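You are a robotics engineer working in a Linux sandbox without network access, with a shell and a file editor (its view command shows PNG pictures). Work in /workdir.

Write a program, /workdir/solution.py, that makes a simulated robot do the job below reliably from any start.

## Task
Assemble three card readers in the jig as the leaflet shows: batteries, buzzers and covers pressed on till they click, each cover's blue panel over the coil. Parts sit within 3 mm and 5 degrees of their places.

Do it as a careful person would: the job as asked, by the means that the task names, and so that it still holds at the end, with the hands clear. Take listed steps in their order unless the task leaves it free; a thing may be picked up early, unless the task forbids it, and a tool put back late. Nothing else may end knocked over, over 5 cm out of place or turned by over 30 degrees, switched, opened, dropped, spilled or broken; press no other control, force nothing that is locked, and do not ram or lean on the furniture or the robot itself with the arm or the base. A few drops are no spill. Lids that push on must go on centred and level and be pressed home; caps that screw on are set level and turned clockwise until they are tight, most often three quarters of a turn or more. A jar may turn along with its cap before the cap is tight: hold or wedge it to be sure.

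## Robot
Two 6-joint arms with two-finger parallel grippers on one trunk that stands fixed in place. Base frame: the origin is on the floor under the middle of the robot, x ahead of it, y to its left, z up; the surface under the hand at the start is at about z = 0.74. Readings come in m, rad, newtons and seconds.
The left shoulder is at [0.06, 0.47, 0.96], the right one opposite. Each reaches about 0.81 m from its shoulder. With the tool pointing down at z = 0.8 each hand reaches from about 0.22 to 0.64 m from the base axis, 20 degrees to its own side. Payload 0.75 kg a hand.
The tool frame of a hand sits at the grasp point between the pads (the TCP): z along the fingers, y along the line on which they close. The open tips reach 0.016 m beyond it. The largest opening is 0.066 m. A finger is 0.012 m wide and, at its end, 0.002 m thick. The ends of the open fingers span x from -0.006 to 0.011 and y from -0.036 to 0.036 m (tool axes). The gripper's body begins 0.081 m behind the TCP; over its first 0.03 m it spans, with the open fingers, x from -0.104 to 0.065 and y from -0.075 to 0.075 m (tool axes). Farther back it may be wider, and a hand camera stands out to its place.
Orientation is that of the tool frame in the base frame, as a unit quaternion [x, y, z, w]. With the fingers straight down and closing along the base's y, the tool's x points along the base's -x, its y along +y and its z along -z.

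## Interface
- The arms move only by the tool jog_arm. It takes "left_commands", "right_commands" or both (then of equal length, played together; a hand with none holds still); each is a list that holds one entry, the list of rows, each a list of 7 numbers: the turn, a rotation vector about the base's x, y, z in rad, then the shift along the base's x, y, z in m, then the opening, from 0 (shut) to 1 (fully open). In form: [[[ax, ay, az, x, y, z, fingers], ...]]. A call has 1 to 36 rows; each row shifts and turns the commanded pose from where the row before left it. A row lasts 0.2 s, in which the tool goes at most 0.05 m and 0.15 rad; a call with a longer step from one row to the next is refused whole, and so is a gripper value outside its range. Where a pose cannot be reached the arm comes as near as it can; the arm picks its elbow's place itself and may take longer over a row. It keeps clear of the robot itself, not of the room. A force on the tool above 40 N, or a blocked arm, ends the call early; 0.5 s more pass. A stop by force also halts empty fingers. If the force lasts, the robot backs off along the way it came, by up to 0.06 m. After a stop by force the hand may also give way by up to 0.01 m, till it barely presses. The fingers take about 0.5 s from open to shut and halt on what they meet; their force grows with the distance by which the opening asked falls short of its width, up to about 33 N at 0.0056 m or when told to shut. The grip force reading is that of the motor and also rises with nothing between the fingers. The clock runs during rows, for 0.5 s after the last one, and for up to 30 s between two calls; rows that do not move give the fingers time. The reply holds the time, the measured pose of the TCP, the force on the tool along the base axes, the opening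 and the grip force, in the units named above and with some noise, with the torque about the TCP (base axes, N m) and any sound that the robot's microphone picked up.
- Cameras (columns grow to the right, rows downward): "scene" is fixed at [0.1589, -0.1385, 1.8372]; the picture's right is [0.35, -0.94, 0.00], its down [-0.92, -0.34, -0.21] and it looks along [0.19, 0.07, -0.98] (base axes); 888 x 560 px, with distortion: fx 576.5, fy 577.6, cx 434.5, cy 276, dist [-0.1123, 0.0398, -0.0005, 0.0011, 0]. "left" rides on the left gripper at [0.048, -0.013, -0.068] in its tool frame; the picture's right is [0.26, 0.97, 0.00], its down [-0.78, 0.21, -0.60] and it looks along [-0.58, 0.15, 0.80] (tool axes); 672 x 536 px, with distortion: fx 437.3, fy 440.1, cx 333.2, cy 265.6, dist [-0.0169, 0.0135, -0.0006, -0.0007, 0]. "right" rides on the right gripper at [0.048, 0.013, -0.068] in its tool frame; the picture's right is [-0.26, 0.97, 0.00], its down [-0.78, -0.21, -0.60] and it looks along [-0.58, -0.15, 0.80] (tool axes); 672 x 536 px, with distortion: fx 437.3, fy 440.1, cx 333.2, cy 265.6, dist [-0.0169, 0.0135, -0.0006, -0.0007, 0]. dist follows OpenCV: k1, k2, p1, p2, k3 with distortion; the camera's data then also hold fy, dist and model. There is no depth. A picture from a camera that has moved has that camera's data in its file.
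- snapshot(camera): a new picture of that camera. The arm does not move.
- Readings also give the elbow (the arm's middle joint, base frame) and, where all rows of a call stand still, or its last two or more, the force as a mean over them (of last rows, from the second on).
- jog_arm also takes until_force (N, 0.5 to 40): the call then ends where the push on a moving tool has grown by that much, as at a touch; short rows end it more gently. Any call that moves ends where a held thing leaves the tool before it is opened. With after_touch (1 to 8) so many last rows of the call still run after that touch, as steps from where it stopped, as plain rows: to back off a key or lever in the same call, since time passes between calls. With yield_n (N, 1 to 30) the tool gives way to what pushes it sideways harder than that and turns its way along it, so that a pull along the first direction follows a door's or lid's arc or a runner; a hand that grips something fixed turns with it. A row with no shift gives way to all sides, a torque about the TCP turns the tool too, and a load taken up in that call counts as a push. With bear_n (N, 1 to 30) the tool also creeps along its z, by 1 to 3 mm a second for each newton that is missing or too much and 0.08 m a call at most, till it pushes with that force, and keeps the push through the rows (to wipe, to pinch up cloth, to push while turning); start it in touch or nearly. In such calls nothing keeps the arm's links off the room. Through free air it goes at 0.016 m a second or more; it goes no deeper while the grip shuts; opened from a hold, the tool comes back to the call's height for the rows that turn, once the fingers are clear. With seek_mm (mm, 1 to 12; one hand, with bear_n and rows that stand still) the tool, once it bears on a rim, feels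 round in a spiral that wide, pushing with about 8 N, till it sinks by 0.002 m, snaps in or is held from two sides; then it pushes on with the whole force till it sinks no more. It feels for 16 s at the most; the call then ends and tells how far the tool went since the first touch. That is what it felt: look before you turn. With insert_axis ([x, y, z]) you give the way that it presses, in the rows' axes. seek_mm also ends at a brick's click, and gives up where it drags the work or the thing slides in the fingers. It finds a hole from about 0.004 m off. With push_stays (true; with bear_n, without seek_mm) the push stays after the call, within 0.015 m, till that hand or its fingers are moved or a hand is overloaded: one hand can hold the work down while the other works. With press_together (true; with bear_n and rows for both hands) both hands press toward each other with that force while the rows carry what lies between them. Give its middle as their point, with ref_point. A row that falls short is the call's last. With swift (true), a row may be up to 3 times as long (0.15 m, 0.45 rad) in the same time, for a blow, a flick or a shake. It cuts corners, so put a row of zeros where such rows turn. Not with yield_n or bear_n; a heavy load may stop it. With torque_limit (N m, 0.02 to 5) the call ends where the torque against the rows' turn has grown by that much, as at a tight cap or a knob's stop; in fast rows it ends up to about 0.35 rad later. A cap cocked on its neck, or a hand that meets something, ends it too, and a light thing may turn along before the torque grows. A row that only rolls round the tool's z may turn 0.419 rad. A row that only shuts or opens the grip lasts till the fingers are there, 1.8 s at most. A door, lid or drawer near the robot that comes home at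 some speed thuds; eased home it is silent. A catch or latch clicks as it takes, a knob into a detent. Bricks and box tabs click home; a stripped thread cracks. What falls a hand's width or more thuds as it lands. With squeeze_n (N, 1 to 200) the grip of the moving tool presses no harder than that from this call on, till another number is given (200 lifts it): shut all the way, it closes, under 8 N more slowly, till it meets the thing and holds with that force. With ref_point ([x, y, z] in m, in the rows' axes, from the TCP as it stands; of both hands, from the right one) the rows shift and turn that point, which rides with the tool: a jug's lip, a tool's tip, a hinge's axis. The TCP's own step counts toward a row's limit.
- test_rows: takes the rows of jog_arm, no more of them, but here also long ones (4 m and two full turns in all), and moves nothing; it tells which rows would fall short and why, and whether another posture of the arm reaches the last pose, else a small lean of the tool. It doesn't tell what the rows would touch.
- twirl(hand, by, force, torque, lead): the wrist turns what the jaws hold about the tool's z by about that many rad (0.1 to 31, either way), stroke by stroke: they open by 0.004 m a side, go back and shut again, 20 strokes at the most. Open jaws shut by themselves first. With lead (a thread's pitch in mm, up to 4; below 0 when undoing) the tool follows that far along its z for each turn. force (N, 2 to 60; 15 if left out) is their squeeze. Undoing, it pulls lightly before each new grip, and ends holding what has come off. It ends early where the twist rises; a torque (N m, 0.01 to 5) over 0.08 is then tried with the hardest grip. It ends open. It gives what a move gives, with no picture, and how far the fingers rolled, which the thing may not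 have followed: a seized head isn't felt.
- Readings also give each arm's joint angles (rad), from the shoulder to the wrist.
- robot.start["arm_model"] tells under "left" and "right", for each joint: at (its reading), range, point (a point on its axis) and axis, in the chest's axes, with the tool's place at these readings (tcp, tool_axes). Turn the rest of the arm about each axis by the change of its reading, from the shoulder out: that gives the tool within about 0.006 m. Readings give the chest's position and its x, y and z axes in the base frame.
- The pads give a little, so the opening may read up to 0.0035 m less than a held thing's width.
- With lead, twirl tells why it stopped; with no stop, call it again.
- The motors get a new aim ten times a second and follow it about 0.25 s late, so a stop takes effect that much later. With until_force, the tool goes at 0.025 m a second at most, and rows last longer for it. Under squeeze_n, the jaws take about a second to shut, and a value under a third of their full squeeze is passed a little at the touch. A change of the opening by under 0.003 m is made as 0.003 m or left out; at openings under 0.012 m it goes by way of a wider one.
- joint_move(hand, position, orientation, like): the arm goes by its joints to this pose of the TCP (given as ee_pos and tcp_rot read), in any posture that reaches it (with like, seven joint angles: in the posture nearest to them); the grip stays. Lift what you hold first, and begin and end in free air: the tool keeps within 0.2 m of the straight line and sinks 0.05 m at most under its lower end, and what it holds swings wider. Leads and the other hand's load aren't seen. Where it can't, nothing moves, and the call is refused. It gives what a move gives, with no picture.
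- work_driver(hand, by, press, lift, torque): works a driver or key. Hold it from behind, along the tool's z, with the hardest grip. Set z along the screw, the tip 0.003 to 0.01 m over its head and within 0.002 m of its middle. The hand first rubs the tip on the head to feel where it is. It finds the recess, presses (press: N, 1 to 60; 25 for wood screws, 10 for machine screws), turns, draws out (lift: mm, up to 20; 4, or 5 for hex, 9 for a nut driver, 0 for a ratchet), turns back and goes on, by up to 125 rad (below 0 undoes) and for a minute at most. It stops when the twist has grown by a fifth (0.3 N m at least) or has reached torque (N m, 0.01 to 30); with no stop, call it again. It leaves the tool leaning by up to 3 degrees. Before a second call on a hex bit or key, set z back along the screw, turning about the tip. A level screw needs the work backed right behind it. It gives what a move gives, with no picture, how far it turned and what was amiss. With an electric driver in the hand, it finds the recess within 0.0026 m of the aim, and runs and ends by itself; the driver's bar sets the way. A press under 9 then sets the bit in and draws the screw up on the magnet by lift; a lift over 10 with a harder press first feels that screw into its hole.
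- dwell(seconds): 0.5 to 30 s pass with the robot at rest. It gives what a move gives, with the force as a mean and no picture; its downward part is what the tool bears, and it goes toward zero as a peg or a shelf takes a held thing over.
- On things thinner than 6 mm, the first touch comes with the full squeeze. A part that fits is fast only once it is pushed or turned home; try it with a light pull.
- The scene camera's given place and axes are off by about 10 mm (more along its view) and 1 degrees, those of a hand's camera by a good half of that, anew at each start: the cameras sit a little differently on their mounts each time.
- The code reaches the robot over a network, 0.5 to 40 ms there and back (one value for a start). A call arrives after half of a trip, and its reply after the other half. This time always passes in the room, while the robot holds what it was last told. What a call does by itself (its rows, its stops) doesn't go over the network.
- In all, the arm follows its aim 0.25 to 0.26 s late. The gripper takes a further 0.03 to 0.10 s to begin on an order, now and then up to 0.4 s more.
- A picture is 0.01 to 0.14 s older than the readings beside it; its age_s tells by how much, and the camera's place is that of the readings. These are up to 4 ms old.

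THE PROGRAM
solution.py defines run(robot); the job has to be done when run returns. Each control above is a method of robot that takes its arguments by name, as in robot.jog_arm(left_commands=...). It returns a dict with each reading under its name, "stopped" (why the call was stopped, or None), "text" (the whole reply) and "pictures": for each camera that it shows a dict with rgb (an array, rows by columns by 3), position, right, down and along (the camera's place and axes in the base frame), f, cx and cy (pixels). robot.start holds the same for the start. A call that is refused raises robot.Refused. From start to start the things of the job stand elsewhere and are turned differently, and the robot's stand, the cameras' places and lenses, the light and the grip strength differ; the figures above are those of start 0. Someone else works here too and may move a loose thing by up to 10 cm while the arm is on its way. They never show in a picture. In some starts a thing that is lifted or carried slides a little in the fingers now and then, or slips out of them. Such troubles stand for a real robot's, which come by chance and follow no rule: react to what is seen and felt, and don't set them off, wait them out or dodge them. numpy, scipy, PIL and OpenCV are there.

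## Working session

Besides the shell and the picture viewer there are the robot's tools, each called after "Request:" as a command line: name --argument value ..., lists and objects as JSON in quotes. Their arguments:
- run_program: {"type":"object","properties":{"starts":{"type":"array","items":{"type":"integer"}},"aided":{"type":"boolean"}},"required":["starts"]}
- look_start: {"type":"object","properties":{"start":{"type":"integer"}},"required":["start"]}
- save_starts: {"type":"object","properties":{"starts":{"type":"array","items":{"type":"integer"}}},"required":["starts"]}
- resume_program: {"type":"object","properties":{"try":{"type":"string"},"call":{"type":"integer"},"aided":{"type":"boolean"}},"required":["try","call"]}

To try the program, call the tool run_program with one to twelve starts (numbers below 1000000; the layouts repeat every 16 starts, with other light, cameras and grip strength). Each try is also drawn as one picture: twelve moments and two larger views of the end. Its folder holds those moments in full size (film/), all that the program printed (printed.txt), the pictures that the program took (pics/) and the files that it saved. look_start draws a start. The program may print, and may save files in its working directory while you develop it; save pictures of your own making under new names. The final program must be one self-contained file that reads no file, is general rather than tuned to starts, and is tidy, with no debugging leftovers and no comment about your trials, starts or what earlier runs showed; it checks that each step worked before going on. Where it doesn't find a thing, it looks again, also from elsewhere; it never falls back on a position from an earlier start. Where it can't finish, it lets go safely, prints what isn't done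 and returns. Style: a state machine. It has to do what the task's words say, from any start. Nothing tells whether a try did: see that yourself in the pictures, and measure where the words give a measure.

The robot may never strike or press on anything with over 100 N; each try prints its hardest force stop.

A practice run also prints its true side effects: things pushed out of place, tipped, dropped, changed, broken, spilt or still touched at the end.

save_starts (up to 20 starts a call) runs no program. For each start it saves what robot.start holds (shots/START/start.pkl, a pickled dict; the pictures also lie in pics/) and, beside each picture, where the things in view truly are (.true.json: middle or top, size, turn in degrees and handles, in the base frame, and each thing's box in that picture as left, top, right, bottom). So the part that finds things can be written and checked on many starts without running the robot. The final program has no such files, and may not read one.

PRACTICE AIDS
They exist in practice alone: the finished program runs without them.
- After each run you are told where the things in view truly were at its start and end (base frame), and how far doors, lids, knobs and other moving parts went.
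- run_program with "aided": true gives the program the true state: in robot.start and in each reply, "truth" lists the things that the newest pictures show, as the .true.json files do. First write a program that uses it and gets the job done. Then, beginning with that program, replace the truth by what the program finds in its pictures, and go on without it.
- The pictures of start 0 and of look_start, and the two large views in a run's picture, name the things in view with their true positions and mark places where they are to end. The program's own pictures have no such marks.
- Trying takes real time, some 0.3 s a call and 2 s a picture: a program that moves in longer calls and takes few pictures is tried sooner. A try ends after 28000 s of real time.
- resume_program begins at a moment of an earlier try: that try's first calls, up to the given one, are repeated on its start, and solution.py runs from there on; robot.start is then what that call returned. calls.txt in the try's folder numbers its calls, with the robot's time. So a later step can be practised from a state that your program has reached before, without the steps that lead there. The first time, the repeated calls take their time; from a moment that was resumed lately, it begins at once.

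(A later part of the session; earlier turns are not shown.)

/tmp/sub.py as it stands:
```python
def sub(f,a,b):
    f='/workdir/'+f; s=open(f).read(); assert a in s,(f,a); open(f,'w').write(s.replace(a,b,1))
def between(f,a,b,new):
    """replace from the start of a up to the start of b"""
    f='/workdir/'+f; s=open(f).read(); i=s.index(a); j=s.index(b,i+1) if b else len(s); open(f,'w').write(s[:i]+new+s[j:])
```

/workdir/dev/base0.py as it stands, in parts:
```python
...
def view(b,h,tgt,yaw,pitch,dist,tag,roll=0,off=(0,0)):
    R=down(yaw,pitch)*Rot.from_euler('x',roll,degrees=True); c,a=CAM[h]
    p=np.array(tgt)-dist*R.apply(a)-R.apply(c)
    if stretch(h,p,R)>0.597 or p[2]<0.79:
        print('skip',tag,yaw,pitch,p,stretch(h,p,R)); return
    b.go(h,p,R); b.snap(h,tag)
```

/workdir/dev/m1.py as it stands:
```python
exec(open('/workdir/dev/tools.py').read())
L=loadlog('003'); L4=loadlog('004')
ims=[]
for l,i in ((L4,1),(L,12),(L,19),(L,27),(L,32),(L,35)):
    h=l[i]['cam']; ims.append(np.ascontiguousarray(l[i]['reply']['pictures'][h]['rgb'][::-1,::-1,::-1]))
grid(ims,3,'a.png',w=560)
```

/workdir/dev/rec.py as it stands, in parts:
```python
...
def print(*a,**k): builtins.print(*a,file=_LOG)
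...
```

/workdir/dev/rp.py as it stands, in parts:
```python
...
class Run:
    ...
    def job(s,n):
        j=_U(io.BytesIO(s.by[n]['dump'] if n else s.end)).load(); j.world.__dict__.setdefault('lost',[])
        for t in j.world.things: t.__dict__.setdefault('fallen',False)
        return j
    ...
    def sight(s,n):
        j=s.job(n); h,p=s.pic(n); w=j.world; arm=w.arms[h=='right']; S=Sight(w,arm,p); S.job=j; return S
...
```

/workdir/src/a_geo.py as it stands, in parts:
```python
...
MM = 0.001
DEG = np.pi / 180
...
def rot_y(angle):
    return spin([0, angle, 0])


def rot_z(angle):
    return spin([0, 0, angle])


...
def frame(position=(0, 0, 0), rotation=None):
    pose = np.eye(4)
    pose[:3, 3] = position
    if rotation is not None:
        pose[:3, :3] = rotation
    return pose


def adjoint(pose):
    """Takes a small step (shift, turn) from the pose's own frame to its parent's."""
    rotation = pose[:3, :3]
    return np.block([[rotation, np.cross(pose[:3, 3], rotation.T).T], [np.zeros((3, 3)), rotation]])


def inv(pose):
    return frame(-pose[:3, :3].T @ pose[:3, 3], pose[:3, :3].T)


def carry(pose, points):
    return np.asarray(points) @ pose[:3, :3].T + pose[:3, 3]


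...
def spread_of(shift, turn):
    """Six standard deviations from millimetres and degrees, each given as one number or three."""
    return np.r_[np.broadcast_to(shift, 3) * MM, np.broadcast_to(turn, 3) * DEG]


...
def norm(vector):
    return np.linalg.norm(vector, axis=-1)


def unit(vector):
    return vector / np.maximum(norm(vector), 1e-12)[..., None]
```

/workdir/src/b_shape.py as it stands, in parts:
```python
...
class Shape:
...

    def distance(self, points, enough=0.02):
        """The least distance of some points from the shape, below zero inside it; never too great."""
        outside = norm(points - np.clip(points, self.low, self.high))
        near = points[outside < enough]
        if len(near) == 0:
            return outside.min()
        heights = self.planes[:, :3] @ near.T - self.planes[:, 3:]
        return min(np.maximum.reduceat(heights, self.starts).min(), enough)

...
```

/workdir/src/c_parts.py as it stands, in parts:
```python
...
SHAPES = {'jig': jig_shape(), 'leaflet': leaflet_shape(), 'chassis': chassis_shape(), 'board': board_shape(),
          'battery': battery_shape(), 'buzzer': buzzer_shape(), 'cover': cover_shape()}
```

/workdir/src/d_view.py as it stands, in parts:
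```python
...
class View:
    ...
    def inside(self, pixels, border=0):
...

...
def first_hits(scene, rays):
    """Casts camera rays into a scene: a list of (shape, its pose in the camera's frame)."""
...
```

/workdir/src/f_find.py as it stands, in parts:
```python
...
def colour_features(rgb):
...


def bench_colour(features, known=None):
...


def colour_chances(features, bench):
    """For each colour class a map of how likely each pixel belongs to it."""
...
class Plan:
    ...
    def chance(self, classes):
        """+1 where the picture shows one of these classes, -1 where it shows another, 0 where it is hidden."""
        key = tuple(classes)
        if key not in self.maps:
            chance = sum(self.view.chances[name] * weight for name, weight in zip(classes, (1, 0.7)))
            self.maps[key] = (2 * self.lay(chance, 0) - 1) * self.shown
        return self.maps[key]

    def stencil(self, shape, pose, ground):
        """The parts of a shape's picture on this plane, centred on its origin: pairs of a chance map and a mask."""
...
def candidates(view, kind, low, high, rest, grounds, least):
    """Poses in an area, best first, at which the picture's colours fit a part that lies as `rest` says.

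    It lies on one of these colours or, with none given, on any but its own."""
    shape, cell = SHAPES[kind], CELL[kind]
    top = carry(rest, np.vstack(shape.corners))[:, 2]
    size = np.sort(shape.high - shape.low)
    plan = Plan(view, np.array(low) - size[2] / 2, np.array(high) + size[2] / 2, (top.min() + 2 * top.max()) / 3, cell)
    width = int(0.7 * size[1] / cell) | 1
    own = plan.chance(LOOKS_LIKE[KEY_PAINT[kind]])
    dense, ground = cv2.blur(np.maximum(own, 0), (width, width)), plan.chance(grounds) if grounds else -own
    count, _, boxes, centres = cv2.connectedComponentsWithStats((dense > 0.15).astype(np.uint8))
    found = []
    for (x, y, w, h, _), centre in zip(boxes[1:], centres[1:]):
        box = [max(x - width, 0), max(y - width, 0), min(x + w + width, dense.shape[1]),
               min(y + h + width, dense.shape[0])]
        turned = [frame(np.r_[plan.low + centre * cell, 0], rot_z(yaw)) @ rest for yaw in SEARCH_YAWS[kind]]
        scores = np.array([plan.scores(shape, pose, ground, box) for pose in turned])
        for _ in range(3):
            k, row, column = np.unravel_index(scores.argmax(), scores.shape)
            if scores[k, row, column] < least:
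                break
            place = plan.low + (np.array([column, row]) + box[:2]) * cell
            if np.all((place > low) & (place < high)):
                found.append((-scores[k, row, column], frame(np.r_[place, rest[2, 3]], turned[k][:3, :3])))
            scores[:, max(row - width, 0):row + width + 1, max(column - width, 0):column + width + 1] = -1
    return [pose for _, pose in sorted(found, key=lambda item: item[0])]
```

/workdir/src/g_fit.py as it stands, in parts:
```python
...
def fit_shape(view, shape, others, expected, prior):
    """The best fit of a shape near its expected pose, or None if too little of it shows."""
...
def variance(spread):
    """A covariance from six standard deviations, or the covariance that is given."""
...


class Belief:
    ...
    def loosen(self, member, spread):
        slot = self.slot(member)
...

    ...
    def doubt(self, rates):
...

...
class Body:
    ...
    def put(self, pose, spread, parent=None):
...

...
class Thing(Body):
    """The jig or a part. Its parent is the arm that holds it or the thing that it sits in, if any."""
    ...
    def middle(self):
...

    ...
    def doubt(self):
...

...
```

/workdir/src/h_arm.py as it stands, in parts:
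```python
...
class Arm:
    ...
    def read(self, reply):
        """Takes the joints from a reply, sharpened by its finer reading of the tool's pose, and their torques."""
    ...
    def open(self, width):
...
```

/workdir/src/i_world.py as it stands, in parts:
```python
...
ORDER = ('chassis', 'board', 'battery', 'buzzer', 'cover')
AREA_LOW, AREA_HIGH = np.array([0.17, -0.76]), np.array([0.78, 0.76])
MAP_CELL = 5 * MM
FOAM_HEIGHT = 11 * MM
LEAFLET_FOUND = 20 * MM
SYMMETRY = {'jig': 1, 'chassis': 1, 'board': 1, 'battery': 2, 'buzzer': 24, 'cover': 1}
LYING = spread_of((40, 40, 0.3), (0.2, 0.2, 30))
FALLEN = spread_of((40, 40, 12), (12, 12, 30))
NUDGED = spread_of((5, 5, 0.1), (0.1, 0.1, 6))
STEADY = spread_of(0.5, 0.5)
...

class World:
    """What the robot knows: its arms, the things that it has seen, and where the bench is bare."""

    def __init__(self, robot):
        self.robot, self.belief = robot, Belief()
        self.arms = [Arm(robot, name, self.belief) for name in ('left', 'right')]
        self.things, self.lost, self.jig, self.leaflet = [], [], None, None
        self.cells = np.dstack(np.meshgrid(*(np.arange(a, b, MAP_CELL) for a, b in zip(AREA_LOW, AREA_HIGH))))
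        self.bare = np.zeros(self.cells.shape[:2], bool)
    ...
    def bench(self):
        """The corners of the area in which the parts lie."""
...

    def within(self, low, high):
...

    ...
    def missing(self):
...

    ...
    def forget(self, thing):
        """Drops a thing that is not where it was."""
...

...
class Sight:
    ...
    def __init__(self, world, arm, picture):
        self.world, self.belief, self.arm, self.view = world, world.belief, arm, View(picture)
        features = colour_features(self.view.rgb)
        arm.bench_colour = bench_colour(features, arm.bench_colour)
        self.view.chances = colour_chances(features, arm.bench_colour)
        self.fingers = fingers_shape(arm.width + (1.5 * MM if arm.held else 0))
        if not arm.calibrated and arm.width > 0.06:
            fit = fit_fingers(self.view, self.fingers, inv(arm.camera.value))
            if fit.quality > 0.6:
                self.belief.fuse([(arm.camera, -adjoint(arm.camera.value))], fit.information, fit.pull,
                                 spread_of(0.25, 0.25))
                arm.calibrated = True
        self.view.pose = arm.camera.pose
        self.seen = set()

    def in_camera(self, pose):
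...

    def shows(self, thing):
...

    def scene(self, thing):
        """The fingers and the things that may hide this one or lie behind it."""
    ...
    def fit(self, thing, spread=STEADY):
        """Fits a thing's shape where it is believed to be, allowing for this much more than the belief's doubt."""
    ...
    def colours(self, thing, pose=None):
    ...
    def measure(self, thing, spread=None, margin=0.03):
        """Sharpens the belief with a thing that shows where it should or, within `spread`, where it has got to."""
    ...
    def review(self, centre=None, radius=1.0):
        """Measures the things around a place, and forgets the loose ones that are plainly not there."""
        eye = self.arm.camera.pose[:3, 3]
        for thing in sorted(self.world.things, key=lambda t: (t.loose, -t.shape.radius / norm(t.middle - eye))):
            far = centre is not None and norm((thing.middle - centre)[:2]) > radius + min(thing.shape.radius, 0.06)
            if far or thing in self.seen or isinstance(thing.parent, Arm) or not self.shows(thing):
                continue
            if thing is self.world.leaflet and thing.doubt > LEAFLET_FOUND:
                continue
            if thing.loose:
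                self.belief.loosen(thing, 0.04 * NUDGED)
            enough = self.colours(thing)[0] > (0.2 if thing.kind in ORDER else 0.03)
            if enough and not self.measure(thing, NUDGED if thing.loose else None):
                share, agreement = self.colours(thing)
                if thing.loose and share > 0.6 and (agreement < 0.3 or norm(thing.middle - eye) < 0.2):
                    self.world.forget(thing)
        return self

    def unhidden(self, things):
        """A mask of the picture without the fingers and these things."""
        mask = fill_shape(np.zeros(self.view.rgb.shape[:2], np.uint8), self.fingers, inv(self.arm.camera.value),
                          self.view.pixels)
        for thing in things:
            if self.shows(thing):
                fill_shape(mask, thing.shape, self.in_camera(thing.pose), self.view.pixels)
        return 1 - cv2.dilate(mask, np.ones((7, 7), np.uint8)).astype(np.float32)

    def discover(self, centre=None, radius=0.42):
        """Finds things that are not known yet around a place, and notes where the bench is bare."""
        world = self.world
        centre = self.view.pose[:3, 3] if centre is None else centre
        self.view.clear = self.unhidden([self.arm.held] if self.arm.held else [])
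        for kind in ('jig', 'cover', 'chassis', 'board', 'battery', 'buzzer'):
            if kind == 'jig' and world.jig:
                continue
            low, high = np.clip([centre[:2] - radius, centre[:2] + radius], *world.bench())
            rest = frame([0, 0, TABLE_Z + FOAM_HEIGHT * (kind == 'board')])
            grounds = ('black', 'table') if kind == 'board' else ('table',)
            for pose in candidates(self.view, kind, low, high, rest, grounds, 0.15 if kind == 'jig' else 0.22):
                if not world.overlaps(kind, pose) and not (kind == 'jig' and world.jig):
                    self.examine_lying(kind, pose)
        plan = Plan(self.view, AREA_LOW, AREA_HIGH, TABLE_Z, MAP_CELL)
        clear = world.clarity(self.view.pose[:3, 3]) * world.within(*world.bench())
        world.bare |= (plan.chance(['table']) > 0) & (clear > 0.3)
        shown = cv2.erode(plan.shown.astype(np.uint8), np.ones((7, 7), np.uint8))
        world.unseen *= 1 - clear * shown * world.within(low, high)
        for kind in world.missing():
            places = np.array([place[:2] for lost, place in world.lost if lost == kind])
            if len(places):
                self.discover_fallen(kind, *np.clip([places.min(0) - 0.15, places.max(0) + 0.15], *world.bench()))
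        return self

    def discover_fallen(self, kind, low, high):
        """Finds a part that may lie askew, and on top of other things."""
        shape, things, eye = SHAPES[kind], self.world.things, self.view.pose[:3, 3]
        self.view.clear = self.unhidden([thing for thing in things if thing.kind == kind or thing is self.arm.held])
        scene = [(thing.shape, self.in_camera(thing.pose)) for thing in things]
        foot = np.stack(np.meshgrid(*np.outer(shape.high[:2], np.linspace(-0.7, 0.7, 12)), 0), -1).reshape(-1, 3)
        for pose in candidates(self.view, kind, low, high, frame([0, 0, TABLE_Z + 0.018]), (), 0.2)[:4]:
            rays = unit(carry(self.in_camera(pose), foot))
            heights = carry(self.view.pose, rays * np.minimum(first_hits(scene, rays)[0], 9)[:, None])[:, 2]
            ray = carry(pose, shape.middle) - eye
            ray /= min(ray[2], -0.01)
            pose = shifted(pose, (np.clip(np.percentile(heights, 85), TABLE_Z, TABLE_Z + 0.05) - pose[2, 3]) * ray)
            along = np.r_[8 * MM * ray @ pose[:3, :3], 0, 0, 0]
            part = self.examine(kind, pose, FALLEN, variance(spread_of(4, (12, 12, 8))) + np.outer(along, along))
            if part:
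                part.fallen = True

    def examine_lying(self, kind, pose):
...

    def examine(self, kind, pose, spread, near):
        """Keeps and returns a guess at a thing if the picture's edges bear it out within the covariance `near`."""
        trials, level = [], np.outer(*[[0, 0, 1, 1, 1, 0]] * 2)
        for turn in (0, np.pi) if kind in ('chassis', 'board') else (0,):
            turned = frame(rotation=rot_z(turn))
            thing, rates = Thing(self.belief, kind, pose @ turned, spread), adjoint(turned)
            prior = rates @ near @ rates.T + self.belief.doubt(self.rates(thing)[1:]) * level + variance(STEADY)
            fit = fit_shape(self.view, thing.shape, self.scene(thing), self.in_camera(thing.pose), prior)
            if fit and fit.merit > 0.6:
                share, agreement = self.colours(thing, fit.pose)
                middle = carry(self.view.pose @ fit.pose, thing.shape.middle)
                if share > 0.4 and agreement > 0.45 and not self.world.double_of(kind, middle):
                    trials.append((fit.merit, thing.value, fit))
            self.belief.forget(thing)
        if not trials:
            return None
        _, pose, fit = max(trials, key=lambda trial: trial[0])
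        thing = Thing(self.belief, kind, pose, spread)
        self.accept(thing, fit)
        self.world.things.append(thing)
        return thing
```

```bash
cd /workdir && export OMP_NUM_THREADS=1 OPENBLAS_NUM_THREADS=1; cat > /tmp/e.py <<'E'
exec(open('/workdir/dev/sub.py').read())
# ---- shapes
sub('src/b_shape.py',"""    def distance(self""","""    def turned(self, rotation):
        \"\"\"The pose of the shape turned about its middle.\"\"\"
        return frame(self.middle - rotation @ self.middle, rotation)

    def heights(self, pose):
        return carry(pose, np.vstack(self.corners))[:, 2]

    def distance(self""")
sub('src/f_find.py',"top = carry(rest, np.vstack(shape.corners))[:, 2]","top = shape.heights(rest)")
# ---- world
sub('src/i_world.py',"FALLEN = spread_of((40, 40, 12), (12, 12, 30))\n","FALLEN = spread_of(20, 20)\n")
sub('src/i_world.py',"AREA_LOW, AREA_HIGH =","SMALL = ('battery', 'buzzer')\nAREA_LOW, AREA_HIGH =")
sub('src/i_world.py',"LEAFLET_FOUND =","CLOSE = 0.19\nLEAFLET_FOUND =")
sub('src/i_world.py',"""class World:""","""def on_bench(pose, spread):
    \"\"\"The covariance, in a lying part's own frame, of a spread given in level axes.\"\"\"
    rates = adjoint(frame(rotation=pose[:3, :3].T))
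    return rates @ variance(spread) @ rates.T


def lookalikes(kind, fallen):
    \"\"\"The turns that a guess at a part may be off by.\"\"\"
    turns = [np.eye(3)] + [rot_z(np.pi)] * (kind in ('chassis', 'board'))
    if fallen and kind in SMALL:
        turns += [rot_z(yaw * DEG) @ rot_y(np.pi / 2) for yaw in (range(0, 180, 30) if kind == 'buzzer' else [0])]
    return [SHAPES[kind].turned(turn) for turn in turns]


class World:""")
between('src/i_world.py',"            if thing.loose:\n                self.belief.loosen(thing, 0.04","        return self\n\n    def unhidden","""            if thing.loose:
                self.belief.loosen(thing, on_bench(thing.pose, 0.04 * NUDGED))
            if self.colours(thing)[0] < (0.2 if thing.kind in ORDER else 0.03):
                continue
            if self.measure(thing, on_bench(thing.pose, NUDGED) if thing.loose else None):
                self.check_top(thing)
            elif thing.loose:
                share, agreement = self.colours(thing)
                if share > 0.6 and (agreement < 0.3 or norm(thing.middle - eye) < CLOSE):
                    self.world.forget(thing)
""")
sub('src/i_world.py',"""    def unhidden(self, things):""","""    def mottle(self, part, pose):
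        \"\"\"How much the hue varies over the top of a part at this pose; NaN if that face is not in plain view.\"\"\"
        pose, reach = self.in_camera(pose), np.outer(part.shape.high[:2], np.linspace(-0.5, 0.5, 17))
        points = carry(pose, np.stack(np.meshgrid(*reach, part.shape.high[2]), -1).reshape(-1, 3))
        pixels, hidden = self.view.pixels(points), first_hits(self.scene(part), unit(points))[0] < norm(points) - MM
        if hidden.any() or not self.view.inside(pixels).all() or unit(points.mean(0)) @ pose[:3, 2] > -0.3:
            return np.nan
        columns, rows = np.round(pixels).astype(int).T
        hues = self.features[rows, columns, 1:]
        return np.percentile(norm(hues - np.median(hues, 0)), 95)

    def check_top(self, part):
        \"\"\"Only its print or its dot tells the top of a small part from its underside.\"\"\"
        if part.loose and part.kind in SMALL and norm(part.middle - self.view.pose[:3, 3]) < CLOSE:
            over = part.pose @ part.shape.turned(rot_y(np.pi))
            if self.mottle(part, part.pose) < PLAIN or self.mottle(part, over) > 1.5 * PLAIN:
                part.put(over, spread_of(2, 3))

    def unhidden(self, things):""")
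sub('src/i_world.py',"CLOSE = 0.19\n","CLOSE = 0.19\nPLAIN = 0.1\n")
sub('src/i_world.py',"""        features = colour_features(self.view.rgb)
        arm.bench_colour = bench_colour(features, arm.bench_colour)
        self.view.chances = colour_chances(features, arm.bench_colour)""","""        self.features = colour_features(self.view.rgb)
        arm.bench_colour = bench_colour(self.features, arm.bench_colour)
        self.view.chances = colour_chances(self.features, arm.bench_colour)""")
blk='''        for kind in world.missing():
            places = np.array([place[:2] for lost, place in world.lost if lost == kind])
            if len(places):
                self.discover_fallen(kind, *np.clip([places.min(0) - 0.15, places.max(0) + 0.15], *world.bench()))
'''
sub('src/i_world.py',blk,'')
sub('src/i_world.py',"""        self.view.clear = self.unhidden([self.arm.held] if self.arm.held else [])
        for kind in ('jig',""","""        for kind in SMALL:
            self.discover_fallen(kind)
        self.view.clear = self.unhidden([self.arm.held] if self.arm.held else [])
        for kind in ('jig',""")
sub('src/i_world.py',"""world.within(low, high)
        return self
""","""world.within(low, high)
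        for kind in ('cover', 'chassis', 'board'):
            self.discover_fallen(kind)
        return self
""")
between('src/i_world.py',"    def discover_fallen(","        self.view.clear = self.unhidden([thing for",'''    def discover_fallen(self, kind):
        """Finds a lost part that may lie askew, and on top of other things."""
        shape, things, eye = SHAPES[kind], self.world.things, self.view.pose[:3, 3]
        places = np.array([place[:2] for lost, place in self.world.lost if lost == kind])
        if len(places) == 0 or kind not in self.world.missing():
            return
        low, high = np.clip([places.min(0) - 0.15, places.max(0) + 0.15], *self.world.bench())
''')
sub('src/i_world.py',"""            part = self.examine(kind, pose, FALLEN, variance(spread_of(4, (12, 12, 8))) + np.outer(along, along))
            if part:
                part.fallen = True
""","""            part = self.examine(kind, pose, FALLEN, variance(spread_of(4, 11)) + np.outer(along, along), True)
            if part:
                part.fallen = True
                self.check_top(part)
""")
between('src/i_world.py',"    def examine(self","            fit = fit_shape(self.view, thing.shape, self.scene(thing), self.in_camera(thing.pose), prior)\n            if fit and","""    def examine(self, kind, pose, spread, near, fallen=False):
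        \"\"\"Keeps and returns a guess at a thing if the picture's edges bear it out within the covariance `near`.\"\"\"
        trials, level = [], np.outer(*[[0, 0, 1, 1, 1, 0]] * 2)
        for turn in lookalikes(kind, fallen):
            thing, rates = Thing(self.belief, kind, pose @ turn, spread), adjoint(inv(turn))
            prior = rates @ near @ rates.T + self.belief.doubt(self.rates(thing)[1:]) * level + variance(STEADY)
""")
sub('src/i_world.py',"trials.append((fit.merit, thing.value, fit))","trials.append((fit.merit + 0.05 * turn[2, 2], thing.value, fit))")
E
python3 /tmp/e.py; cat > /tmp/a.py <<'E'
exec(open('/workdir/dev/rp.py').read())
import collections
from multiprocessing import Pool
def one(name):
    R=Run(name); out=[]
    for n in R.snaps:
        if R.by[n]['state'] not in('approach','visit'): continue
        j=R.job(n)
        if j.move.part.kind not in SMALL: continue
        S=R.sight(n)
        for t in S.world.things:
            if t.loose and t.kind in SMALL and norm(t.middle-S.view.pose[:3,3])<CLOSE and S.shows(t) and S.colours(t)[0]>0.2 and S.measure(t,NUDGED):
                out.append((t.kind,S.mottle(t,t.pose),name[4:],n,S.mottle(t,t.pose@t.shape.turned(rot_y(np.pi/2))),S.mottle(t,t.pose@t.shape.turned(rot_y(-np.pi/2)))))
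    return out
with Pool(2) as P: res=sum(P.map(one,[os.path.basename(d) for d in sorted(glob.glob('runs/019*')+glob.glob('runs/02[01]*'))],1),[])
for k in SMALL:
    v=sorted([r for r in res if r[0]==k and np.isfinite(r[1])],key=lambda r:r[1]); print(k,len(v),sum(r[0]==k for r in res),np.round(np.percentile([r[1] for r in v],[25,50,90]),2),' '.join('%s:%d=%.2f'%(r[2][5:],r[3],r[1]) for r in v[:24]))
    s=[x for r in res if r[0]==k for x in r[4:] if np.isfinite(x)]; print('  sides',len(s),np.round(np.percentile(s,[50,90,100]),2))
E
time python3 /tmp/a.py
```

```text
multiprocessing.pool.RemoteTraceback: 
"""
Traceback (most recent call last):
  File "/tmp/a.py", line 12, in one
    if t.loose and t.kind in SMALL and norm(t.middle-S.view.pose[:3,3])<CLOSE and S.shows(t) and S.colours(t)[0]>0.2 and S.measure(t,NUDGED):
                                                                                                                         ~~~~~~~~~^^^^^^^^^^
  File "/workdir/src/i_world.py", line 196, in measure
    fit = self.fit(thing)
  File "/workdir/src/i_world.py", line 181, in fit
    prior = self.belief.doubt(self.rates(thing)) + variance(spread) + variance(STEADY)
            ~~~~~~~~~~~~~~~~~^^^^^^^^^^^^^^^^^^^
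  File "/workdir/src/g_fit.py", line 145, in doubt
    return matrix @ self.covariance @ matrix.T
           ~~~~~~~~~~~~~~~~~~~~~~~~~^~~~~~~~~~
ValueError: matmul: Input operand 1 has a mismatch in its core dimension 0, with gufunc signature (n?,k),(k,m?)->(n?,m?) (size 304 is different from 122)
"""

The above exception was the direct cause of the following exception:

Traceback (most recent call last):
  File "/tmp/a.py", line 15, in <module>
    with Pool(2) as P: res=sum(P.map(one,[os.path.basename(d) for d in sorted(glob.glob('runs/019*')+glob.glob('runs/02[01]*'))],1),[])
                               ~~~~~^^^^^^^^^^^^^^^^^^^^^^^^^^^^^^^^^^^^^^^^^^^^^^^^^^^^^^^^^^^^^^^^^^^^^^^^^^^^^^^^^^^^^^^^^^^^^^^
ValueError: matmul: Input operand 1 has a mismatch in its core dimension 0, with gufunc signature (n?,k),(k,m?)->(n?,m?) (size 304 is different from 122)

real	0m23.968s
user	0m32.233s
sys	0m2.177s
```

```bash
cd /workdir && export OMP_NUM_THREADS=1 OPENBLAS_NUM_THREADS=1; sed -i 's/        if j.move.part.kind not in SMALL: continue/        if j.move.part.kind not in SMALL or j.world.belief.covariance.shape[0]==304: continue/' /tmp/a.py; time python3 /tmp/a.py; cp /tmp/a.py dev/m1.py
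```

```text
battery 98 99 [0.06 0.17 0.23] 107:2054=0.01 107:1948=0.01 107:1067=0.01 107:1173=0.01 107:1603=0.01 107:832=0.01 107:1786=0.01 107:1407=0.01 110:582=0.02 110:572=0.02 101:471=0.02 110:511=0.02 110:688=0.02 110:688=0.02 110:507=0.02 107:1534=0.03 107:1606=0.03 107:953=0.03 107:627=0.03 107:1720=0.03 107:1065=0.04 107:1171=0.04 107:1405=0.05 107:1569=0.06
  sides 23 [0.04 0.13 0.17]
buzzer 80 98 [0.54 0.58 0.61] 103:855=0.01 103:1063=0.01 103:742=0.01 103:740=0.01 103:858=0.01 103:969=0.01 103:634=0.01 103:973=0.01 103:736=0.01 103:1067=0.02 107:1606=0.07 20:541=0.24 2:447=0.29 29:531=0.45 110:480=0.47 28:355=0.48 13:441=0.50 28:466=0.52 32:417=0.53 31:374=0.53 13:553=0.54 30:453=0.54 43:635=0.55 35:541=0.55
  sides 22 [0.07 0.08 0.1 ]
real	0m20.653s
user	0m32.481s
sys	0m1.083s
```

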